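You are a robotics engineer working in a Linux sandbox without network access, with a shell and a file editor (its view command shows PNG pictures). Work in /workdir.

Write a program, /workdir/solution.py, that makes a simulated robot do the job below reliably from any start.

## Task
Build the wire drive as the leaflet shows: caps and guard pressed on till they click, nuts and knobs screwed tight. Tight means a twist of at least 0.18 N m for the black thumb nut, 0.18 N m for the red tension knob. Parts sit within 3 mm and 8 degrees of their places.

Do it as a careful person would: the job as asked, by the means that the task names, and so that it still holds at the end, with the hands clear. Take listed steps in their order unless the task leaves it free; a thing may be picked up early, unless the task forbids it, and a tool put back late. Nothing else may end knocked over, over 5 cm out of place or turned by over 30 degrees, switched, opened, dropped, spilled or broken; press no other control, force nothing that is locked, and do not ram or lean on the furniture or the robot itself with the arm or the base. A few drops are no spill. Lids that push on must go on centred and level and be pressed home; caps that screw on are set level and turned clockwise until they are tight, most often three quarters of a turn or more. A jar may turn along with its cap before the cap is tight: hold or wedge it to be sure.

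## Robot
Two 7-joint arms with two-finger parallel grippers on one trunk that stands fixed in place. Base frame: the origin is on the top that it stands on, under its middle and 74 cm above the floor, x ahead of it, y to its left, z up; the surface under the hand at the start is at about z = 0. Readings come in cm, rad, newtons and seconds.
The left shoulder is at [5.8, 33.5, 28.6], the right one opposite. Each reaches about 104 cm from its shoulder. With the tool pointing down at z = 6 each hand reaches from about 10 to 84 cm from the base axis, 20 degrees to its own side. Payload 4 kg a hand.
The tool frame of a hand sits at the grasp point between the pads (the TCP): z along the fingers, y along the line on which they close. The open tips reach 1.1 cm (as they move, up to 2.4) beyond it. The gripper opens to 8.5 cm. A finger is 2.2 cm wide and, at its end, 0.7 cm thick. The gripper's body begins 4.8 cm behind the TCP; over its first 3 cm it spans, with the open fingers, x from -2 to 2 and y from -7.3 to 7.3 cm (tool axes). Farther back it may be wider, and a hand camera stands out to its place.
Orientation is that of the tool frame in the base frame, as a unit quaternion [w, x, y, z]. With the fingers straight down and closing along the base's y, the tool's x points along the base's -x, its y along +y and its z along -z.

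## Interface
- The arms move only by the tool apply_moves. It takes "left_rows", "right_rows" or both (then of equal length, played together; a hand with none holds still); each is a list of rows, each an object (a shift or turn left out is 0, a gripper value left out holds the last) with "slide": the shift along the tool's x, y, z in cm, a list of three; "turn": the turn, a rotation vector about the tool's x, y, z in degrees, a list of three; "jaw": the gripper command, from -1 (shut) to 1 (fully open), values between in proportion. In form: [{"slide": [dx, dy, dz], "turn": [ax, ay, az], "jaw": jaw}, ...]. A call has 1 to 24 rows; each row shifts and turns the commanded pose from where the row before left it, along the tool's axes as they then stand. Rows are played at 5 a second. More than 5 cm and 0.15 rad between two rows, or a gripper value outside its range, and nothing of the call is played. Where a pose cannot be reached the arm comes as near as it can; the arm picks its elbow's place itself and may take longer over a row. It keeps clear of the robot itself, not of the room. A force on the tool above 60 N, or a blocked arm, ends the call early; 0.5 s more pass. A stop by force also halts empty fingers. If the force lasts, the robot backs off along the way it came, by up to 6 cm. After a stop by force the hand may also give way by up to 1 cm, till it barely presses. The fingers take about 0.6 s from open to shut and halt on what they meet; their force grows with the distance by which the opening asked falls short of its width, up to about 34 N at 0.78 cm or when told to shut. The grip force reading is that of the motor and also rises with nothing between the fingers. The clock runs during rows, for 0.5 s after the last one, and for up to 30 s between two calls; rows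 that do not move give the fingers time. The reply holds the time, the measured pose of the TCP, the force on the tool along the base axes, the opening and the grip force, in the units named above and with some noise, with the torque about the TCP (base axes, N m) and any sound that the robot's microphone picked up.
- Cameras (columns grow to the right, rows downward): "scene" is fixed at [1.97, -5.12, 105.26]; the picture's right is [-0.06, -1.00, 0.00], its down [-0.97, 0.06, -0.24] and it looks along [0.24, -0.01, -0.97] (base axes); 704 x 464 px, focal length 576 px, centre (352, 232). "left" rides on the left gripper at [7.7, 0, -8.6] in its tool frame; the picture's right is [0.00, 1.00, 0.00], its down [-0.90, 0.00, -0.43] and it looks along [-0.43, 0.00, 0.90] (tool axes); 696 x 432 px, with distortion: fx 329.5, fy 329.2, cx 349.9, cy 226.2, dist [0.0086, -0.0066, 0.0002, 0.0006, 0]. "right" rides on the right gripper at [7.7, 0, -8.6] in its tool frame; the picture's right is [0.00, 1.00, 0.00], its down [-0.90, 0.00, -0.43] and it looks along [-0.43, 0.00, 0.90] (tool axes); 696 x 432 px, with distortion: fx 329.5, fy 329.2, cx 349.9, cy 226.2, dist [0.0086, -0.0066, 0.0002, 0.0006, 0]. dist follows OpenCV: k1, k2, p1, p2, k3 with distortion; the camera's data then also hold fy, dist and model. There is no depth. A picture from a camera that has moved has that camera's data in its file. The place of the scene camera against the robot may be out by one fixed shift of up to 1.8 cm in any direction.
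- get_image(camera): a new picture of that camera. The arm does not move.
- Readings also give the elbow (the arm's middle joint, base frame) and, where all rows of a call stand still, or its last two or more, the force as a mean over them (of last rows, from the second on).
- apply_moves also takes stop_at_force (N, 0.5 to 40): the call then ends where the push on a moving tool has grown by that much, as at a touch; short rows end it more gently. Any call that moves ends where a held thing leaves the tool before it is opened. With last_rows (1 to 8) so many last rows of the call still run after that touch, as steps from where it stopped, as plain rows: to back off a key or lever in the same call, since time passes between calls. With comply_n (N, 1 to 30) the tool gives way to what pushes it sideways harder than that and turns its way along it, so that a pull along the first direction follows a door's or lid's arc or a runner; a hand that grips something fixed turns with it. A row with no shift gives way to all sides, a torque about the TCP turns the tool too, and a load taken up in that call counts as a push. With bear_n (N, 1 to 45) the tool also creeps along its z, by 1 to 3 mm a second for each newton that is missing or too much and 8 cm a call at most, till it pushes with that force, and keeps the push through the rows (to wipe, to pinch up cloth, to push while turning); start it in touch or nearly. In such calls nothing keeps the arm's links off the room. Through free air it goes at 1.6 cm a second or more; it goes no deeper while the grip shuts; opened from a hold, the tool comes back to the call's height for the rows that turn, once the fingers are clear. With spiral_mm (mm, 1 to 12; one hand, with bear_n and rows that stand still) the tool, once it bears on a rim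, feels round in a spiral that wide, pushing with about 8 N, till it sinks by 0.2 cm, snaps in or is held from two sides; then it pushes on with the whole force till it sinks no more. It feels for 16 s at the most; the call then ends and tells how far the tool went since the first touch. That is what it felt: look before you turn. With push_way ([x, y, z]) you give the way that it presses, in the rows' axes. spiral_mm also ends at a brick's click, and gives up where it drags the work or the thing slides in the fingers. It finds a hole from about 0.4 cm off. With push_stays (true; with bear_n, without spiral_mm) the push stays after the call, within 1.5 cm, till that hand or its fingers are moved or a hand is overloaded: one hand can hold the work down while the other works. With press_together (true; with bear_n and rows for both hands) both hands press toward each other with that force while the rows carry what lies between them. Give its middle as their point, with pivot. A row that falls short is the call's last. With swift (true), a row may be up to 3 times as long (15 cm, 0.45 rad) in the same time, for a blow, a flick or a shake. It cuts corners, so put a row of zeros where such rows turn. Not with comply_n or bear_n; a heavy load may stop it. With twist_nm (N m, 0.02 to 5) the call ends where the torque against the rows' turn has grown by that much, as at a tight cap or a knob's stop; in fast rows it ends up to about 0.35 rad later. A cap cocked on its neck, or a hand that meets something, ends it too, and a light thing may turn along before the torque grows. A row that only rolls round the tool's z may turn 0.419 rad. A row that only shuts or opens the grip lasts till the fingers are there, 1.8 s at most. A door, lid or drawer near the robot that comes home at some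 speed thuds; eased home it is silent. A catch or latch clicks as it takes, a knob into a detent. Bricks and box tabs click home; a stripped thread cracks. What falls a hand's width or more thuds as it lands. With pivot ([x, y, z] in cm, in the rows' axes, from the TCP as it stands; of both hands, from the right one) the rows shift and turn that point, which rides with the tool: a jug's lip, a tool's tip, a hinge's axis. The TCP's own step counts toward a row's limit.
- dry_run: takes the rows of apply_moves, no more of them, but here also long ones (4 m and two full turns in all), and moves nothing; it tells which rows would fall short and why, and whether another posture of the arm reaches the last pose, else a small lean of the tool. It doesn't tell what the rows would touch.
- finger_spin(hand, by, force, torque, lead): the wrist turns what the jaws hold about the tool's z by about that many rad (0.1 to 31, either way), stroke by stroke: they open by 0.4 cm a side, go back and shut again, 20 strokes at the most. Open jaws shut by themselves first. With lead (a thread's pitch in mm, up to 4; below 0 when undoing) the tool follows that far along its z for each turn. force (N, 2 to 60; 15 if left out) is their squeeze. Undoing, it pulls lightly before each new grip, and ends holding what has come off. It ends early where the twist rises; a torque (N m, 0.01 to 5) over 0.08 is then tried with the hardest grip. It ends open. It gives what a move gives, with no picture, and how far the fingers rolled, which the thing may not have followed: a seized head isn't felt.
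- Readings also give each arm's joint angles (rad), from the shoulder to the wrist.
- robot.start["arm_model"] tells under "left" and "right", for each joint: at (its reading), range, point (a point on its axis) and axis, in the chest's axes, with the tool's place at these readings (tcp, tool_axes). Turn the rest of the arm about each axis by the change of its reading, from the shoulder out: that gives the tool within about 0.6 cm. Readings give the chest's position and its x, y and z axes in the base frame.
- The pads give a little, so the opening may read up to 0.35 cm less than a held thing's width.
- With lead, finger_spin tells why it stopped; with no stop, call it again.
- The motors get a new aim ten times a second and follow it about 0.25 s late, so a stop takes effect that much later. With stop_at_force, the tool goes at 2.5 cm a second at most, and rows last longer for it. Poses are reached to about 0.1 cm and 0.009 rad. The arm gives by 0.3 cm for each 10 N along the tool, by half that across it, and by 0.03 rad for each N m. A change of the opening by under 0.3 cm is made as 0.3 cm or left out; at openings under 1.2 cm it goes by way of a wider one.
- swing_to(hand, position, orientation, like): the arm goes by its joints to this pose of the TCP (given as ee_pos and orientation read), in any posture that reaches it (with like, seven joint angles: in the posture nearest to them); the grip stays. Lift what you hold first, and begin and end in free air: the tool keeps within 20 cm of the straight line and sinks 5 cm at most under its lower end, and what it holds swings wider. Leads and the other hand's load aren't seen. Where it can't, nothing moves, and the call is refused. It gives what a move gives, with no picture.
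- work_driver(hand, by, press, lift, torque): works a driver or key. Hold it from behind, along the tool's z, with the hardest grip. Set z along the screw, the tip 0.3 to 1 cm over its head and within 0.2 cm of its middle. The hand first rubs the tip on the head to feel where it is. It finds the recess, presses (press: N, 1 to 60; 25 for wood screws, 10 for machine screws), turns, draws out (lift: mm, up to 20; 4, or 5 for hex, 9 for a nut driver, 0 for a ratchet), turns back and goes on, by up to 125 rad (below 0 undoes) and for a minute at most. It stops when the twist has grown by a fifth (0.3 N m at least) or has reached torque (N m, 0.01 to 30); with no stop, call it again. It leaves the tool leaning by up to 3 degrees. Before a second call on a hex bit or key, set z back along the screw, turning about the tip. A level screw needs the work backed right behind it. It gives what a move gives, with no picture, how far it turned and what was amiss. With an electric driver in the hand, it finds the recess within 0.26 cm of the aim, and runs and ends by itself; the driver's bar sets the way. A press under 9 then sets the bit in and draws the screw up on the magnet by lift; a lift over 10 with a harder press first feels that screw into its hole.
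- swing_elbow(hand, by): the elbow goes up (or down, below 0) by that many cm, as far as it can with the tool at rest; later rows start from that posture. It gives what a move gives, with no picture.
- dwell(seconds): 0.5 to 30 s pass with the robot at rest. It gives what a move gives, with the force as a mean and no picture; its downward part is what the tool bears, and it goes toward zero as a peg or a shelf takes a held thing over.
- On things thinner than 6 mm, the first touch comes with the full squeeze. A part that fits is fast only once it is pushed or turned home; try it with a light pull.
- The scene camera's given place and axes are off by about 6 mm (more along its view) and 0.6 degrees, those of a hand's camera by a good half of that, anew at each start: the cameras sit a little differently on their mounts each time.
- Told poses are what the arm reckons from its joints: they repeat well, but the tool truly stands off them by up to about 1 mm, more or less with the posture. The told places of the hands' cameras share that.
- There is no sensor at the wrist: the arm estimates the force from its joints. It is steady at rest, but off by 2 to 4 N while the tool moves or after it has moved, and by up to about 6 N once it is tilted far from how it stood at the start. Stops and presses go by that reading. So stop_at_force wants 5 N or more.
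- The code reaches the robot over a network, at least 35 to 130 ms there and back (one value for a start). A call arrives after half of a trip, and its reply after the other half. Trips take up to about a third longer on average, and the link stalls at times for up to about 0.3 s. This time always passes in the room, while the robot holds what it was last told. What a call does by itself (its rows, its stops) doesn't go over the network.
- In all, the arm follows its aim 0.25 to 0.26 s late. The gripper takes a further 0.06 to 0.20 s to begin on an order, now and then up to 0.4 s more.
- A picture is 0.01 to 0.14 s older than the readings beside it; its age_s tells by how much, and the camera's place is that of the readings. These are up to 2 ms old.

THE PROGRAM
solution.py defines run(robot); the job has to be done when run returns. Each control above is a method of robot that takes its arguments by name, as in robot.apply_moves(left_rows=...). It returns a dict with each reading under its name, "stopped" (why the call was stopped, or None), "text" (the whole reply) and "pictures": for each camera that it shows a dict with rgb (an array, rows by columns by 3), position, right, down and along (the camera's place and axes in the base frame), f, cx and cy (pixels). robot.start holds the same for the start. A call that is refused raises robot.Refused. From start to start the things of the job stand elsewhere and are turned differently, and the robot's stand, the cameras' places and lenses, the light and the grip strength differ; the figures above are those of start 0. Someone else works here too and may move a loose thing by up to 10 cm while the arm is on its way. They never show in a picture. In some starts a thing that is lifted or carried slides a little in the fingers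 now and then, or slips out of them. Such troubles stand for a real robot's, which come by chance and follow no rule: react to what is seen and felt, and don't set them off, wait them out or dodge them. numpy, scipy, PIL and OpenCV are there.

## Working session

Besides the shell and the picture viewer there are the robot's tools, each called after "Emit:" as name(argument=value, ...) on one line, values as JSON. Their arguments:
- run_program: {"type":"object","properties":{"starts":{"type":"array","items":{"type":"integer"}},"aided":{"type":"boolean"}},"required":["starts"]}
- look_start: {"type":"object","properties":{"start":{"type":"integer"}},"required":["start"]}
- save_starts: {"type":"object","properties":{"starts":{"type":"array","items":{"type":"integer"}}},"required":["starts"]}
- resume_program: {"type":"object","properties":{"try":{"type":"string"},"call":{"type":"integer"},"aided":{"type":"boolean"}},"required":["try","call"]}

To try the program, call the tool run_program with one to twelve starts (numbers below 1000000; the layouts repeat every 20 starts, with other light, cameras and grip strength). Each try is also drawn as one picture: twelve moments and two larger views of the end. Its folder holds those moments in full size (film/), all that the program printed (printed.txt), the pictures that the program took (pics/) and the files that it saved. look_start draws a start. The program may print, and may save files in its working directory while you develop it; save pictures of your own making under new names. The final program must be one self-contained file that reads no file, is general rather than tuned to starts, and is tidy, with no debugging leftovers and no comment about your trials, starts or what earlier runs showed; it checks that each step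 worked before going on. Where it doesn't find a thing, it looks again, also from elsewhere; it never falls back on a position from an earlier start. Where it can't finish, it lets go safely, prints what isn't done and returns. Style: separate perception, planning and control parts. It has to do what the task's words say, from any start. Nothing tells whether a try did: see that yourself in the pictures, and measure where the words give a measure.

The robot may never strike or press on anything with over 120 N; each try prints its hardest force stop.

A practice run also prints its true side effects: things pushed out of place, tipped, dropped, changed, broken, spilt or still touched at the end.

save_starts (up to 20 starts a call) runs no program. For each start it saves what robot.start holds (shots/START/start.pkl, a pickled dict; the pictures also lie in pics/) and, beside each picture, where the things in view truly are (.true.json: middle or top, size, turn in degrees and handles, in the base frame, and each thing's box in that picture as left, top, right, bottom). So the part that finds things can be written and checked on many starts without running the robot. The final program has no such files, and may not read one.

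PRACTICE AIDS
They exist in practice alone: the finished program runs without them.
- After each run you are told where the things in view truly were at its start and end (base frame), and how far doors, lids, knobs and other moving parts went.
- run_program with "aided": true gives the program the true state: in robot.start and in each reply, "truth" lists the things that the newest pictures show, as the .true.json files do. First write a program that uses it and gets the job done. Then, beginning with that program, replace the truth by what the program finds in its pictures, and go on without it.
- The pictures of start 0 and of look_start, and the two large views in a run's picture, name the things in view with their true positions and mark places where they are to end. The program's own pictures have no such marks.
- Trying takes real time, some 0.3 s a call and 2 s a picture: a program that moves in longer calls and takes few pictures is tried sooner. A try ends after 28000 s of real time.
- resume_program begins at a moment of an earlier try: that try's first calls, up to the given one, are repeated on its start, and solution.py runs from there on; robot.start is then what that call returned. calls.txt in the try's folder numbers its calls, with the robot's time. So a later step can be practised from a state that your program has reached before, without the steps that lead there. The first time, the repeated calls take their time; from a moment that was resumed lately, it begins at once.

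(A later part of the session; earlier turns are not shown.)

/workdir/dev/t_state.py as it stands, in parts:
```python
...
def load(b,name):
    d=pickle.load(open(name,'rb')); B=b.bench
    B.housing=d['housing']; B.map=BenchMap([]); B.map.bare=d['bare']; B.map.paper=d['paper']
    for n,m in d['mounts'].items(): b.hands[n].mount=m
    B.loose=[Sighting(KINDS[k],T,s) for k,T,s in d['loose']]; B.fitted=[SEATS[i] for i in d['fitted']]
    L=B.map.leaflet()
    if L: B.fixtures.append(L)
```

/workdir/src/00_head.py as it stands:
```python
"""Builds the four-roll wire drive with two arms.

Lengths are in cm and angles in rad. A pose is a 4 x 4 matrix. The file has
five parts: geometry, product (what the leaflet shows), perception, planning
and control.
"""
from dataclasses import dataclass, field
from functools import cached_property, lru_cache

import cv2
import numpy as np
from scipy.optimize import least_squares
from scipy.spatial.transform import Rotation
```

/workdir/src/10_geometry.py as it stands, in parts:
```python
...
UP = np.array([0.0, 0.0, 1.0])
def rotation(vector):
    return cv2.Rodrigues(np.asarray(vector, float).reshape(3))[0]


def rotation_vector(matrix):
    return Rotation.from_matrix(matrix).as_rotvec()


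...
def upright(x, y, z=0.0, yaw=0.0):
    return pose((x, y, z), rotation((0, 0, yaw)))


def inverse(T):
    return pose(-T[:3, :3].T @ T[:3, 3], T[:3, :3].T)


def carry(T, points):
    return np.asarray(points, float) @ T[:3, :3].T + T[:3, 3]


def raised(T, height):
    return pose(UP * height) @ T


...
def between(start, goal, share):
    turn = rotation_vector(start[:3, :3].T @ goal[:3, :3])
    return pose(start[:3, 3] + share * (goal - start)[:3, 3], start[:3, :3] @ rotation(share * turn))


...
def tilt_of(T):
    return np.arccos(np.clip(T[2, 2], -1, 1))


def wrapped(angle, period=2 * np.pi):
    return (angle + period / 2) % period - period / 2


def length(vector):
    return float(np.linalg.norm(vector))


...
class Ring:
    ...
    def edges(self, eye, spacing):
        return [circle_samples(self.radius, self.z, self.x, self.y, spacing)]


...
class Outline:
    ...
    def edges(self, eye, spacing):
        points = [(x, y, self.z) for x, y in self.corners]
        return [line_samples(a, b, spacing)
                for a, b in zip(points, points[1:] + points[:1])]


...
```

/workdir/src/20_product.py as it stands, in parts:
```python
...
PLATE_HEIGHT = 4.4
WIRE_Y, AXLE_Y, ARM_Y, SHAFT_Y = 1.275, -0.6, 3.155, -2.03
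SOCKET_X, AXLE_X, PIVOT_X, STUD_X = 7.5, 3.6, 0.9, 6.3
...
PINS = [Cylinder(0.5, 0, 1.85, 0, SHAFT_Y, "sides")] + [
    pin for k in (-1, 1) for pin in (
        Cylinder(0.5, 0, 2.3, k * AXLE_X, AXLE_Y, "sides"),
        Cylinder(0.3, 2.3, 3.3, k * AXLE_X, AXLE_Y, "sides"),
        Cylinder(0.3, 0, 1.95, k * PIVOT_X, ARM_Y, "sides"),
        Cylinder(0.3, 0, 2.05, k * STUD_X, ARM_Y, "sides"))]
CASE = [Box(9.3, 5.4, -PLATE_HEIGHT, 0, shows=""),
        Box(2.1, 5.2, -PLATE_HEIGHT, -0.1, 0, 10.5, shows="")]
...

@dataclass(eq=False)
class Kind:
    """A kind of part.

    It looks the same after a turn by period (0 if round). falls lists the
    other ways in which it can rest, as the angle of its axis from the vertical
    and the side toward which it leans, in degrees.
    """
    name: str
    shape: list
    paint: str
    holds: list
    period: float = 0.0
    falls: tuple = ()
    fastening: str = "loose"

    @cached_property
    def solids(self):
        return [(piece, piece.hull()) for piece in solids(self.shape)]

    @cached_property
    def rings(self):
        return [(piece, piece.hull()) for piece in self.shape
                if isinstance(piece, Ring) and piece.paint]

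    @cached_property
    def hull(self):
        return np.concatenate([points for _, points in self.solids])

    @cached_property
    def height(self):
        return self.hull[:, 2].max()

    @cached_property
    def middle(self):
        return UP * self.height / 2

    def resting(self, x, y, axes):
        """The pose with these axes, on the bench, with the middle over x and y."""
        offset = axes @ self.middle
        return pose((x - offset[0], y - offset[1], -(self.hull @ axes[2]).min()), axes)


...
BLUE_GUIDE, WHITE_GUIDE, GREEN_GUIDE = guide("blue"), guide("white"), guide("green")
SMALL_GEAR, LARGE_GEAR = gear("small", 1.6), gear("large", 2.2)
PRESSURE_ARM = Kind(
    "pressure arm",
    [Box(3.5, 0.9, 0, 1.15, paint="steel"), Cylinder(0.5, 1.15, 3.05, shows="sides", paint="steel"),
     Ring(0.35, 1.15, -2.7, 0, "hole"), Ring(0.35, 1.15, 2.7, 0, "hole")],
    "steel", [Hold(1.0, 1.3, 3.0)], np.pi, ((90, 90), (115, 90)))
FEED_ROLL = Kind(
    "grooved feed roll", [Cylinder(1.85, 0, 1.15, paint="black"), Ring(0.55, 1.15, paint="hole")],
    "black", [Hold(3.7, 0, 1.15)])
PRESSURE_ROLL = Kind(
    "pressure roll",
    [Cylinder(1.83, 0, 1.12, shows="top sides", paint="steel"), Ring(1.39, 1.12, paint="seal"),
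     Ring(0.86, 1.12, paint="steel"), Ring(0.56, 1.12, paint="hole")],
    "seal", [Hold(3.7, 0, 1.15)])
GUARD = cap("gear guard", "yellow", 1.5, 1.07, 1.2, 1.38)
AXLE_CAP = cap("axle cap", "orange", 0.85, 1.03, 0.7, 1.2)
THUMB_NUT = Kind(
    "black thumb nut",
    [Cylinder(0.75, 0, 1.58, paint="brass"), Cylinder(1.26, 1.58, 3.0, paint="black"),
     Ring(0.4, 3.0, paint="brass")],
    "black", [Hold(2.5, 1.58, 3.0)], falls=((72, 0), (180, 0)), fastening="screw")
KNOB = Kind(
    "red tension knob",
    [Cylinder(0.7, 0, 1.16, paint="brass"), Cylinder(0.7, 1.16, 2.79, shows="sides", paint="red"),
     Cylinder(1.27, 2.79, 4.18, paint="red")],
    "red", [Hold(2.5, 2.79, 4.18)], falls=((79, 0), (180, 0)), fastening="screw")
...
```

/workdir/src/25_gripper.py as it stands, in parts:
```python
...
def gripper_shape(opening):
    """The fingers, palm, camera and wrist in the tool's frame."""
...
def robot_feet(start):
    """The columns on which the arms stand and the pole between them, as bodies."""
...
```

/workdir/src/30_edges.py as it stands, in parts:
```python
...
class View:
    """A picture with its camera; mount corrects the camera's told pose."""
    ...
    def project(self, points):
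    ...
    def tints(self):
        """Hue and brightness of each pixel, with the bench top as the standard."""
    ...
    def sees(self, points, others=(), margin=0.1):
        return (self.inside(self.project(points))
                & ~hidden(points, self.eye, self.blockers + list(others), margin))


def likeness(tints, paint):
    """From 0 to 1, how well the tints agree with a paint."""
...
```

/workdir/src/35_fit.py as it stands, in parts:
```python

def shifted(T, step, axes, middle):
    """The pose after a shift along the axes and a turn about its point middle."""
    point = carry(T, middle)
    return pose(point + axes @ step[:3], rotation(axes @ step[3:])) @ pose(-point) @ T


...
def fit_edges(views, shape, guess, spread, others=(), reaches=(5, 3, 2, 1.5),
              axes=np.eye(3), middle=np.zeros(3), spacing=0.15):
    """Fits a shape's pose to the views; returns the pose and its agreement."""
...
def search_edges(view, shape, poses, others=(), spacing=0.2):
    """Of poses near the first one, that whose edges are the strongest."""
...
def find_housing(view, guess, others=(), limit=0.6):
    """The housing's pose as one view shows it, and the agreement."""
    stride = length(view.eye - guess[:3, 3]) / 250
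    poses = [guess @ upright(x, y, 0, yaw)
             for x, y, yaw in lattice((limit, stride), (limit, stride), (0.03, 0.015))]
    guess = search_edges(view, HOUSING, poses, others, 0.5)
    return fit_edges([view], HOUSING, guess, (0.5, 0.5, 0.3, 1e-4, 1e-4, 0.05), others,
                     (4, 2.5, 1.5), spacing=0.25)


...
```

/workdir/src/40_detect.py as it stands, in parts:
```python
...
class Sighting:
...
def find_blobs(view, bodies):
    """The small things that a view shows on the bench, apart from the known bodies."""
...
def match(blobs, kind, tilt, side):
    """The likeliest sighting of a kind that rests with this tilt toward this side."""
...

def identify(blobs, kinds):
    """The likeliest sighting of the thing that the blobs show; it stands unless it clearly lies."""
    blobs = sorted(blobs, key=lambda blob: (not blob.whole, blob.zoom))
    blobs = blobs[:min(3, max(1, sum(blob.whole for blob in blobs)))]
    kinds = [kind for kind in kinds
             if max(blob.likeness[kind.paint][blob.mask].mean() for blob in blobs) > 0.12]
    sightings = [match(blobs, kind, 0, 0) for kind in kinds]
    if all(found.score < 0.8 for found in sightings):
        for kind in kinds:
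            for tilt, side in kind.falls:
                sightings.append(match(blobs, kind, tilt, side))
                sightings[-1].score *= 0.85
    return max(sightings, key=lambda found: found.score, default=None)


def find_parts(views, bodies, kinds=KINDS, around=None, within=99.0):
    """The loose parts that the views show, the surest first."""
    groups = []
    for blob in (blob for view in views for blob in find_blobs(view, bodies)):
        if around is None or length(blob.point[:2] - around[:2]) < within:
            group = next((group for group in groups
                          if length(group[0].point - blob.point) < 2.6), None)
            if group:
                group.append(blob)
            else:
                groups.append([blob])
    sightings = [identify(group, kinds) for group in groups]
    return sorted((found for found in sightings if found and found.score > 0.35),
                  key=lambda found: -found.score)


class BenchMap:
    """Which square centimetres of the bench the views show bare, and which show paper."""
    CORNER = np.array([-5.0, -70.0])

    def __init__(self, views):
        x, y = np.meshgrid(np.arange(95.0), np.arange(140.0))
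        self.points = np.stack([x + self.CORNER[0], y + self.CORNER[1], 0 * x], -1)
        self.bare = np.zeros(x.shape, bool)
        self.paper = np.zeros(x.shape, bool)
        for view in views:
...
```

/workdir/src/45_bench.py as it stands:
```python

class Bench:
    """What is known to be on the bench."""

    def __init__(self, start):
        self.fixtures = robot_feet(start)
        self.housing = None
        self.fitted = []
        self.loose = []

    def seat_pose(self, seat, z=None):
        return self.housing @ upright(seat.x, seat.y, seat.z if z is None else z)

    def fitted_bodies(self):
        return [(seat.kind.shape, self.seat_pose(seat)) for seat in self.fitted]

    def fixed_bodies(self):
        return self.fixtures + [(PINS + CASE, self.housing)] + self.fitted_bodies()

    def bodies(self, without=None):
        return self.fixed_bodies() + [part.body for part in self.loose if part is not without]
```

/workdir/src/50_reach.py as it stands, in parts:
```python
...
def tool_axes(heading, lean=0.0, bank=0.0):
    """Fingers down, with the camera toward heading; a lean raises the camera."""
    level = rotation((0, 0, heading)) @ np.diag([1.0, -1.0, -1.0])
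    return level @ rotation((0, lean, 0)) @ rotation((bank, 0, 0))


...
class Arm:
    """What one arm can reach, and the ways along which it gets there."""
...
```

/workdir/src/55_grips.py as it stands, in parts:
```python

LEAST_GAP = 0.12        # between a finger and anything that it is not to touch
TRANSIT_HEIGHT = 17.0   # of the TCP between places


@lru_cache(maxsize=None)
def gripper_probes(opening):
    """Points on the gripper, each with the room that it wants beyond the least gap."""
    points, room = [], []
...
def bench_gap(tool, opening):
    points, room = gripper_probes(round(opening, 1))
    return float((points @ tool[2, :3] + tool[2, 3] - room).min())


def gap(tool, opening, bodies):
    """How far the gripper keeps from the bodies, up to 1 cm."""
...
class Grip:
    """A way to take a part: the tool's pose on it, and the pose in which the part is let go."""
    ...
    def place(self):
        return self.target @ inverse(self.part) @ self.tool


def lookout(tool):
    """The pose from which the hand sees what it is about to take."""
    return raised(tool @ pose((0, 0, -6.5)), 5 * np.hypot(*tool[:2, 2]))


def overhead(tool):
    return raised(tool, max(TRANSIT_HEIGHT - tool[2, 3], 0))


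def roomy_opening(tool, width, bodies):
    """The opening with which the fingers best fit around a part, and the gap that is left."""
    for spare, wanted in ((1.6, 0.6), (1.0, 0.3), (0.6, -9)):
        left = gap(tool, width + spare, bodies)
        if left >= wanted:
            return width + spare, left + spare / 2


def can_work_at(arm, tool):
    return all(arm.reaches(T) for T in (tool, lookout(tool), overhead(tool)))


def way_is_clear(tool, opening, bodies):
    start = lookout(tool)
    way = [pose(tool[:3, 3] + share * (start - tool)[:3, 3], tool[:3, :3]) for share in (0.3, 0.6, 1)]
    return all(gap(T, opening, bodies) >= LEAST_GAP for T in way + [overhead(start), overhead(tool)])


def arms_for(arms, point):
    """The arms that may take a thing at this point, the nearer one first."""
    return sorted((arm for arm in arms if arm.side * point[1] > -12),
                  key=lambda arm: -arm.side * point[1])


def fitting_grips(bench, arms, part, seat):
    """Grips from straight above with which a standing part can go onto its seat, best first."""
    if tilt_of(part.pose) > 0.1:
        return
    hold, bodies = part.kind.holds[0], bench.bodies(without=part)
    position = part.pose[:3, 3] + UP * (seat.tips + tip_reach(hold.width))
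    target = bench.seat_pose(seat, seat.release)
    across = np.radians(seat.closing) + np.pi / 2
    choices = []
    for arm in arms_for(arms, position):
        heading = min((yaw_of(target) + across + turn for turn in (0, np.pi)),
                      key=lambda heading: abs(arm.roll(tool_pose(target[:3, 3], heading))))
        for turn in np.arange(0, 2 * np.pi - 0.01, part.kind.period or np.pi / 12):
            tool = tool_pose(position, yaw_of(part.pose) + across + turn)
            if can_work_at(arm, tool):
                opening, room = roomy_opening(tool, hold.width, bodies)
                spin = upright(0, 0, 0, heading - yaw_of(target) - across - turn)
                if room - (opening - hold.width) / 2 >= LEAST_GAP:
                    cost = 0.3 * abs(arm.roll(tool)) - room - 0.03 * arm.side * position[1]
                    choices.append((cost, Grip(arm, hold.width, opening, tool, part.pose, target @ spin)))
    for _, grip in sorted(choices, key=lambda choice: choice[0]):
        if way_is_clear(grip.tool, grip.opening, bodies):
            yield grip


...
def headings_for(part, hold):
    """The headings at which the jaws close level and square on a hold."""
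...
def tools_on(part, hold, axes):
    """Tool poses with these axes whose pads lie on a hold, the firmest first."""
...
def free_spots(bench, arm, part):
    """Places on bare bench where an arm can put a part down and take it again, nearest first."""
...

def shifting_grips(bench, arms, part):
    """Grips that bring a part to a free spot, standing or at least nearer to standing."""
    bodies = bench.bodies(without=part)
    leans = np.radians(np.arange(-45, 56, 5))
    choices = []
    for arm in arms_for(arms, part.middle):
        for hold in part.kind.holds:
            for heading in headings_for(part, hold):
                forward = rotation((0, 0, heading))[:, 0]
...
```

```bash
cd /workdir; python3 - <<'EOF'
import re
p='src/20_product.py'; s=open(p).read()
a=s.index('@dataclass(eq=False)\nclass Seat'); 
s=s[:a]+'''@dataclass(eq=False)
class Seat:
    """A part's place on the housing, and how the fingers get there between its neighbours.

    Heights are those of the part's underside over the plate: z when it is home,
    entry where it first meets its pin or socket, and lowest where the fingers
    bring it before it sinks, is pressed or is screwed the rest of the way. The
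    jaws close along the angle closing from the arrow, in degrees, with the
    fingertips the height tips above the underside.
    """
    kind: Kind
    x: float
    y: float
    z: float
    entry: float
    lowest: float
    closing: float
    tips: float

    def pose_on(self, housing, z=None):
        return housing @ upright(self.x, self.y, self.z if z is None else z)


def pair(kind, x, y, z, entry, lowest, closing, tips):
    return [Seat(kind, k * x, y, z, entry, lowest, k * closing, tips) for k in (-1, 1)]


SEATS = (
    [Seat(kind, k * SOCKET_X, WIRE_Y, -0.8, 0, -0.8, 90, 3.0)
     for k, kind in ((-1, BLUE_GUIDE), (0, WHITE_GUIDE), (1, GREEN_GUIDE))]
    + [Seat(SMALL_GEAR, 0, SHAFT_Y, 0, 1.9, 0, 0, 0.4)]
    + pair(LARGE_GEAR, AXLE_X, AXLE_Y, 0, 3.3, 0, 90, 0.4)
    + pair(PRESSURE_ARM, AXLE_X, ARM_Y, 0, 2.05, 0, 90, 1.5)
    + pair(FEED_ROLL, AXLE_X, AXLE_Y, 1.16, 3.3, 1.9, 40, 0.55)
    + pair(PRESSURE_ROLL, AXLE_X, ARM_Y, 1.15, 3.1, 1.95, 20, 0.55)
    + [Seat(GUARD, 0, SHAFT_Y, 1.24, 1.9, 1.7, 0, 0.65)]
    + pair(AXLE_CAP, AXLE_X, ARM_Y, 2.46, 3.1, 2.59, 0, 0.3)
    + pair(THUMB_NUT, AXLE_X, AXLE_Y, 2.38, 3.3, 3.08, 0, 1.8)
    + pair(KNOB, STUD_X, ARM_Y, 1.18, 2.05, 1.77, -80, 3.0))
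KINDS = list(dict.fromkeys(seat.kind for seat in SEATS))
'''
s=s.replace('''    @cached_property
    def height(self):''','''    @cached_property
    def core(self):
        """Points well inside the part, toward the top of each of its solids."""
        return np.concatenate([0.6 * points + 0.4 * points[points[:, 2] == piece.high].mean(0)
                               for piece, points in self.solids])

    @cached_property
    def height(self):''')
open(p,'w').write(s)

p='src/40_detect.py'; s=open(p).read()
a=s.index('def identify('); b=s.index('class BenchMap')
s=s[:a]+'''def identify(blobs, kinds):
    """Sightings that could explain the blobs of one thing; it stands unless it clearly lies."""
    blobs = sorted(blobs, key=lambda blob: (not blob.whole, blob.zoom))
    blobs = blobs[:min(3, max(1, sum(blob.whole for blob in blobs)))]
    kinds = [kind for kind in kinds
             if max(blob.likeness[kind.paint][blob.mask].mean() for blob in blobs) > 0.12]
    sightings = [match(blobs, kind, 0, 0) for kind in kinds]
    if all(found.score < 0.8 for found in sightings):
        for kind in kinds:
            for tilt, side in kind.falls:
                sightings.append(match(blobs, kind, tilt, side))
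                sightings[-1].score *= 0.85
    return sightings


def find_parts(views, bodies, wanted):
    """Sightings of the wanted kinds on the bench, at most one for each entry of wanted."""
    groups = []
    for blob in (blob for view in views for blob in find_blobs(view, bodies)):
        group = next((group for group in groups if length(group[0].point - blob.point) < 2.6), None)
        if group:
            group.append(blob)
        else:
            groups.append([blob])
    candidates = [found for group in groups for found in identify(group, dict.fromkeys(wanted))]
    parts, wanted = [], list(wanted)
    for found in sorted(candidates, key=lambda found: -found.score):
        if (found.score > 0.35 and found.kind in wanted
                and all(length(found.middle - part.middle) > 2 for part in parts)):
            parts.append(found)
            wanted.remove(found.kind)
    return parts


def has_gone(part, view, others):
    """Whether the view shows bare bench where the part was."""
    points = carry(part.pose, part.kind.core)
    seen = view.sees(points, others, margin=0.4)
    if seen.mean() < 0.7 or length(part.middle - view.eye) > 60:
        return False
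    columns, rows = np.int32(np.round(view.project(points[seen]))).T
    return likeness(view.tints[rows, columns], "table").mean() > 0.6


def refine(part, view, others):
    """A loose part as a close view shows it; the score is the agreement of its edges."""
    turns = part.kind.period or tilt_of(part.pose) > 0.1
    spread = (0.4, 0.4, FIXED, FIXED, FIXED, 0.15 if turns else FIXED)
    return Sighting(part.kind, *fit_edges([view], part.kind.shape, part.pose, spread, others,
                                          (8, 5, 3, 2, 1.5), middle=part.kind.middle))


def refine_held(load, view, tool):
    """A part in the fingers, in the tool's frame: as it was gripped, unless it clearly slid."""
    yaw = 0.05 if load.kind.period else FIXED
    firm, slid = (
        fit_edges([view], load.kind.shape, tool @ load.pose, spread, (), reaches,
                  tool[:3, :3], load.kind.middle)
        for spread, reaches in (((0.3, 0.1, 0.01, 0.002, 0.002, yaw), (8, 5, 3, 2, 1.5)),
                                ((0.4, 0.1, 0.4, 0.01, 0.15, yaw), (12, 8, 5, 3, 2, 1.5))))
    T, agreed = slid if slid[1] > firm[1] + 0.1 else firm
    return Sighting(load.kind, inverse(tool) @ T, agreed)


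def find_on_seat(seat, view, housing, others):
    """The seat's part at whatever height it stands on its pin or in its socket."""
    poses = [seat.pose_on(housing, z) for z in np.arange(seat.z, seat.entry + 0.1, 0.08)]
    guess = search_edges(view, seat.kind.shape, poses, others)
    spread = (0.02, 0.02, 0.2, 0.02, 0.02, 0.03 if seat.kind.period else FIXED)
    return Sighting(seat.kind, *fit_edges([view], seat.kind.shape, guess, spread, others,
                                          (3, 2, 1.5)))


'''+s[b:]
open(p,'w').write(s)

p='src/35_fit.py'; s=open(p).read()
s=s.replace('\ndef shifted(','\nFIXED = 1e-4    # the spread of an unknown that a fit is not to change\n\n\ndef shifted(',1)
s=s.replace('(0.5, 0.5, 0.3, 1e-4, 1e-4, 0.05)','(0.5, 0.5, 0.3, FIXED, FIXED, 0.05)')
open(p,'w').write(s)

open('src/45_bench.py','w').write('''

class Bench:
    """What is known to be on the bench."""

    def __init__(self, start):
        self.fixtures = robot_feet(start)
        self.map = BenchMap([])
        self.housing = None
        self.fitted = []
        self.loose = []

    def fitted_bodies(self):
        return [(seat.kind.shape, seat.pose_on(self.housing)) for seat in self.fitted]

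    def fixed_bodies(self):
        return self.fixtures + [(PINS + CASE, self.housing)] + self.fitted_bodies()

    def bodies(self, without=None):
        return self.fixed_bodies() + [part.body for part in self.loose if part is not without]

    def skyline(self):
        """The height of the tallest thing that a carried part has to clear."""
        tops = [seat.z + seat.kind.height for seat in self.fitted]
        return PLATE_HEIGHT + max(tops + [pin.high for pin in PINS])

    def missing(self, held=None):
        """The kinds of the parts whose whereabouts are unknown."""
        kinds = [seat.kind for seat in SEATS if seat not in self.fitted]
        for part in self.loose + ([held] if held else []):
            kinds.remove(part.kind)
        return kinds

    def revise(self, views, held=None):
        """Forgets the parts that have gone from their places and looks for those that are missing."""
        self.loose = [part for part in self.loose if not any(
            has_gone(part, view, self.bodies(without=part)) for view in views)]
        if self.missing(held):
            self.loose += find_parts(views, self.bodies(), self.missing(held))
''')

p='src/55_grips.py'; s=open(p).read()
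s=s.replace('''LEAST_GAP = 0.12        # between a finger and anything that it is not to touch
TRANSIT_HEIGHT = 17.0   # of the TCP between places
''','''LEAST_GAP = 0.12    # between a finger and anything that it is not to touch
HEADROOM = 1.3      # over the skyline, between places
''')
s=s.replace('''def overhead(tool):
    return raised(tool, max(TRANSIT_HEIGHT - tool[2, 3], 0))
''','''def overhead(tool):
    return raised(tool, max(16 - tool[2, 3], 0))


def transit(bench, arm, start, goal, opening, load=None):
    """Goals that lead from start to goal over everything, and no higher than that takes."""
    def lifted(tool, level):
        lowest = bench_gap(tool, opening)
        if load:
            lowest = min(lowest, carry(tool @ load.pose, load.kind.hull)[:, 2].min())
        return raised(tool, max(level - lowest, 0))

    for level in bench.skyline() + HEADROOM + np.array([0, 4, 8, 14]):
        ends = [lifted(start, level), lifted(goal, level)]
        way = arm.route(*ends, -arm.side * arm.roll(start))
        if all(gap(T, opening, bench.fixtures) > 0.3 for T in way[:-1]):
            break
    return ends + [goal]
''')
s=s.replace("target = bench.seat_pose(seat, seat.release)","target = seat.pose_on(bench.housing, seat.lowest)")
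a=s.index('def shifting_grips')
s=s[:a]+'''def shifting_moves(arms, part):
    """Ways to hold a part, and the turn about the closing line that rights it, best first."""
    moves = []
    for arm, hold in product(arms_for(arms, part.middle), part.kind.holds):
        for heading in headings_for(part, hold):
            tipped = np.arctan2(part.pose[:3, 2] @ rotation((0, 0, heading))[:, 0], part.pose[2, 2])
            turns = [tipped] if abs(tipped) < 2.2 else [k * (abs(tipped) - np.pi / 2) for k in (1, -1)]
            penalties = {0.0: 3 if abs(tipped) > 0.1 else 0, **dict.fromkeys(turns, 0)}
            for (turn, penalty), lean in product(penalties.items(), np.radians(np.arange(-45, 56, 5))):
                if -0.9 < lean + turn < 1.15:
                    cost = max(abs(lean - 0.1), abs(lean + turn - 0.1)) - 0.01 * arm.side * part.middle[1]
                    moves.append((cost + penalty, arm, hold, tool_axes(heading, lean), lean + turn))
    return [move[1:] for move in sorted(moves, key=lambda move: move[0])]


def grip_with(arm, part, hold, axes, rest, bodies):
    """The firmest grip with these tool axes that can put the part down with the axes rest."""
    for tool in tools_on(part, hold, axes):
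        grip = Grip(arm, hold.width, hold.width, tool, part.pose, part.kind.resting(0, 0, rest))
        if (min(bench_gap(T, hold.width) for T in (tool, grip.place)) >= 0.25
                and gap(tool, hold.width + 0.5, [part.body]) >= 0.1):
            grip.opening, room = roomy_opening(tool, hold.width, bodies)
            usable = room >= 0.5 and can_work_at(arm, tool) and way_is_clear(tool, grip.opening, bodies)
            return grip if usable else None
    return None


def bound_for(grip, kind, spots, bodies):
    """The grip with its target at the first of the spots where the hand has room."""
    for (x, y, _), roll in product(spots, np.radians([90, -90, 60, -60, 30, -30, 0])):
        outward = np.arctan2(y - grip.arm.shoulder[1], x - grip.arm.shoulder[0])
        axes = rotation((0, 0, outward + roll)) @ grip.target[:3, :3]
        bound = replace(grip, target=kind.resting(x, y, axes))
        if (can_work_at(grip.arm, bound.place) and gap(bound.place, grip.width + 2, bodies) > 0.8
                and way_is_clear(bound.place, grip.width + 2, bodies)):
            return bound
    return None


def shifting_grips(bench, arms, part):
    """Grips that bring a part to a free spot, standing or at least nearer to standing."""
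    bodies = bench.bodies(without=part)
    spots = {arm: free_spots(bench, arm, part) for arm in arms}
    for arm, hold, axes, last_lean in shifting_moves(arms, part):
        if can_work_at(arm, pose(part.middle + 2 * UP, axes)):
            rest = tool_axes(0, last_lean) @ axes.T @ part.pose[:3, :3]
            grip = grip_with(arm, part, hold, axes, rest, bodies)
            if grip and (grip := bound_for(grip, part.kind, spots[arm], bodies)):
                yield grip


def next_grip(bench, arms, seat, failed):
    """A part for the seat, a grip on it, and whether that grip leads straight to the seat."""
    parts = [part for part in bench.loose if part.kind is seat.kind]
    options = chain(
        ((part, grip, True) for part in parts for grip in fitting_grips(bench, arms, part, seat)),
        ((part, grip, False) for part in parts for grip in shifting_grips(bench, arms, part)))
    return next((option for option in options if not any(map(option[1].resembles, failed))), None)
'''
s=s.replace('''        return self.target @ inverse(self.part) @ self.tool
''','''        return self.target @ inverse(self.part) @ self.tool

    def resembles(self, other):
        step = inverse(self.tool) @ other.tool
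        return (self.arm is other.arm and length(step[:3, 3]) < 1.5
                and length(rotation_vector(step[:3, :3])) < 0.3)
''')
open(p,'w').write(s)
p='src/00_head.py'; s=open(p).read()
s=s.replace('import dataclass, field','import dataclass, replace').replace('lru_cache\n','lru_cache\nfrom itertools import chain, product\n').replace('from scipy.optimize import least_squares\n','')
open(p,'w').write(s)
EOF
grep -n "least_squares\|field(" src/*.py
cat > src/60_hand.py <<'EOF'


# ----------------------------------------------------------------------------
# Control
# ----------------------------------------------------------------------------

FULL_OPENING = 8.53


class Trouble(Exception):
    """A step did not work."""


class Slip(Trouble):
    """A part left the fingers."""


class Link:
    """Calls the robot, keeps its latest readings and counts the clicks that it hears."""

    def __init__(self, robot):
        self.robot = robot
        self.readings = robot.start
        self.clicks = 0

    def call(self, name, **arguments):
        try:
            self.readings = getattr(self.robot, name)(**arguments)
        except self.robot.Refused as refusal:
            raise Trouble(f"{name} was refused: {refusal}") from refusal
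        sounds = self.readings["text"].partition("heard:")[2].partition("\n")[0]
        self.clicks += "snap" in sounds or "click" in sounds
        return self.readings


class Hand:
    """Moves one arm and its gripper.

    aim is the pose last commanded, and load the part in the fingers, with its
    pose in the tool's frame.
    """

    def __init__(self, link, name):
        self.link = link
        self.name = name
        self.arm = Arm(name, link.robot.start)
        self.aim = self.pose
        self.mount = np.zeros(6)
        self.load = None

    def reading(self, name):
        return self.link.readings[f"{self.name}_{name}"]

    @property
    def pose(self):
        w, x, y, z = self.reading("orientation")
        return pose(self.reading("ee_pos"), Rotation.from_quat([x, y, z, w]).as_matrix())

    @property
    def opening(self):
        return self.reading("gripper_width")

    def rows_through(self, poses):
        rows = []
        for T in poses:
            step = inverse(self.aim) @ T
            turn = rotation_vector(step[:3, :3])
            count = int(np.ceil(max(length(step[:3, 3]) / 4.9, length(turn) / 0.148, 1)))
            for k in range(count):
                slide = rotation(-turn * k / count) @ step[:3, 3] / count
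                rows.append({"slide": slide.tolist(), "turn": np.degrees(turn / count).tolist()})
            self.aim = T
        return rows

    def play(self, rows, **options):
        """Plays rows; returns why they were stopped, or None."""
        for first in range(0, len(rows), 24):
            stop = self.link.call("apply_moves", **{f"{self.name}_rows": rows[first:first + 24]},
                                  **options)["stopped"]
            if self.load and self.opening < 0.5:
                self.load, self.aim = None, self.pose
                raise Slip("the part slipped out of the fingers")
            if stop:
                self.aim = self.pose
                return stop
        return None

    def route(self, goals):
        poses = [self.aim]
        last_joint = self.reading("joint angles")[6]
        for goal in goals:
            leg = self.arm.route(poses[-1], goal, last_joint, 2.5 if self.load else 4.0)
            for before, after in zip(poses[-1:] + leg, leg):
                last_joint -= self.arm.side * wrapped(self.arm.roll(after) - self.arm.roll(before))
            poses += leg
        return poses[1:]

    def is_at(self, T):
        miss = inverse(T) @ self.pose
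        return length(miss[:3, 3]) < 0.3 and length(rotation_vector(miss[:3, :3])) < 0.03

    def move(self, *goals, opening=None):
        """Moves through free air by way of the goals."""
        for legs in (goals, goals[-1:]):
            rows = self.rows_through(self.route(legs))
            if opening is not None:
                rows[-1]["jaw"] = jaw_for(opening)
            stop = self.play(rows)
            if not stop and self.is_at(self.aim):
                self.aim = between(self.aim, self.pose, 0.5)
                return
            self.aim = self.pose
            if stop:
                break
        raise Trouble(f"the {self.name} hand did not arrive ({stop or 'out of reach'})")

    def creep(self, goal, force=6.0, step=0.25):
        """Goes straight to the goal unless it touches something; tells whether it did."""
        count = int(np.ceil(max(length((goal - self.aim)[:3, 3]) / step, 1)))
        way = [between(self.aim, goal, (k + 1) / count) for k in range(count)]
        return self.play(self.rows_through(way), stop_at_force=force) is not None

    def feel_for_hole(self):
        self.play([{}] * 3, bear_n=6, spiral_mm=3)
        self.aim = self.pose

    def shut(self):
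        self.play([{"jaw": -1.0}])

    def let_go(self, spare):
        """Opens the fingers by this much."""
        self.load = None
        self.play([{"jaw": jaw_for(self.opening + spare)}])

    def spin(self, torque):
        """Screws on what is between the fingers for a while; tells whether the torque was reached."""
        self.load = None
        stop = self.link.call("finger_spin", hand=self.name, by=20, force=15, torque=torque,
                              lead=1.0)["stopped"]
        self.aim = self.pose
        if stop and "torque asked for" not in stop:
            raise Trouble(f"screwing was stopped ({stop})")
        return bool(stop)

    def look(self):
        picture = self.link.call("get_image", camera=self.name)["pictures"][self.name]
        return View(picture, self.mount, [(gripper_shape(self.opening), self.pose)])


def jaw_for(opening):
    return float(np.clip(2 * opening / FULL_OPENING - 1, -1, 1))


def move_together(hands, goals):
    """Moves both hands at once, each on its own side."""
    plans = [hand.rows_through(hand.route([goal])) for hand, goal in zip(hands, goals)]
    count = max(len(rows) for rows in plans)
    plans = [rows + [{}] * (count - len(rows)) for rows in plans]
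    for first in range(0, count, 24):
        rows = {f"{hand.name}_rows": plan[first:first + 24] for hand, plan in zip(hands, plans)}
        if hands[0].link.call("apply_moves", **rows)["stopped"]:
            break
    for hand, goal in zip(hands, goals):
        if not hand.is_at(goal):
            hand.aim = hand.pose
            hand.move(goal)
EOF
cat dev/t_survey.py | head -30; python3 - <<'EOF'
import pickle
s=pickle.load(open('/workdir/shots/0/start.pkl','rb')); print(list(s.keys()))
EOF
cat shots/0/pics/*scene.true.json | head -c 900; grep -n "truth\|get_image" runs/015_start0/printed.txt | head -3
```

```text
import pickle
def run(robot):
    link=Link(robot); hands=[Hand(link,n) for n in ('left','right')]; log=[]
    def snap(h,tag): log.append((tag,h.name,link.picture(h.name),h.pose,h.opening,h.reading('joint angles')))
    for x,y in ((26,30),(50,22),(44,46)):
        move_together(hands,[tool_pose((x,y*h.arm.side,34),0) for h in hands])
        for h in hands: snap(h,'survey')
    L,R=hands
    R.move(tool_pose((50,0,26),0,np.radians(55))); snap(R,'leaflet')
    if abs(robot.start['left_ee_pos'][0]-48.59)<.02:
        R.move(tool_pose((40,0,20),np.radians(90)),tool_pose((42,5,6),np.radians(90)))
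        L.move(tool_pose((42,26,20),np.radians(90),np.radians(-35)),tool_pose((42,22,12),np.radians(90),np.radians(-35)))
        for w in (8.5,3.7,1.6):
            R.set_opening(w); snap(L,'finger'); log.append(('other',R.pose,R.opening))
        L.move(tool_pose((42,30,16),np.radians(90),np.radians(-35)))
        R.move(tool_pose((42,5,7),np.radians(0)))
        snap(L,'finger'); log.append(('other',R.pose,R.opening))
    pickle.dump(log,open('log.pkl','wb'))
['stopped', 'text', 'clock', 'left_ee_pos', 'left_orientation', 'left_contact_force', 'left_moment', 'left_gripper_width', 'left_finger_force', 'left_joint angles', 'left_elbow', 'right_ee_pos', 'right_orientation', 'right_contact_force', 'right_moment', 'right_gripper_width', 'right_finger_force', 'right_joint angles', 'right_elbow', 'chest position', 'chest axes', 'pictures', 'arm_model']
{"time_s": 0.0, "things": [{"name": "small gear", "centre": [44.3, 19.1, 0.6], "size": [3.2, 3.2, 1.2], "yaw": -116.0, "tilt": 0, "foot_top_z": [0.0, 1.2], "box": [202, 146, 222, 165]}, {"name": "blue wire guide", "centre": [50.3, 11.9, 2.0], "size": [3.0, 1.6, 4.0], "yaw": -156.0, "tilt": 0, "foot_top_z": [0.0, 4.0], "box": [241, 112, 255, 131]}, {"name": "white wire guide", "centre": [57.4, 14.9, 2.0], "size": [3.0, 1.6, 4.0], "yaw": -29.0, "tilt": 0, "foot_top_z": [0.0, 4.0], "box": [224, 79, 239, 98]}, {"name": "green wire guide", "centre": [26.0, 30.8, 2.0], "size": [3.0, 1.6, 4.0], "yaw": 59.0, "tilt": 0, "foot_top_z": [0.0, 4.0], "box": [136, 243, 155, 258]}, {"name": "large gear", "centre": [47.4, 28.6, 0.6], "size": [4.4, 4.4, 1.2], "yaw": 13.0, "tilt": 0, "foot_top_z": [0.0, 1.2], "box": [149, 131, 176, 155]}, {"name": "grooved feed roll", "centre": [18.4, 13.3, 0.6], "size": [
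```

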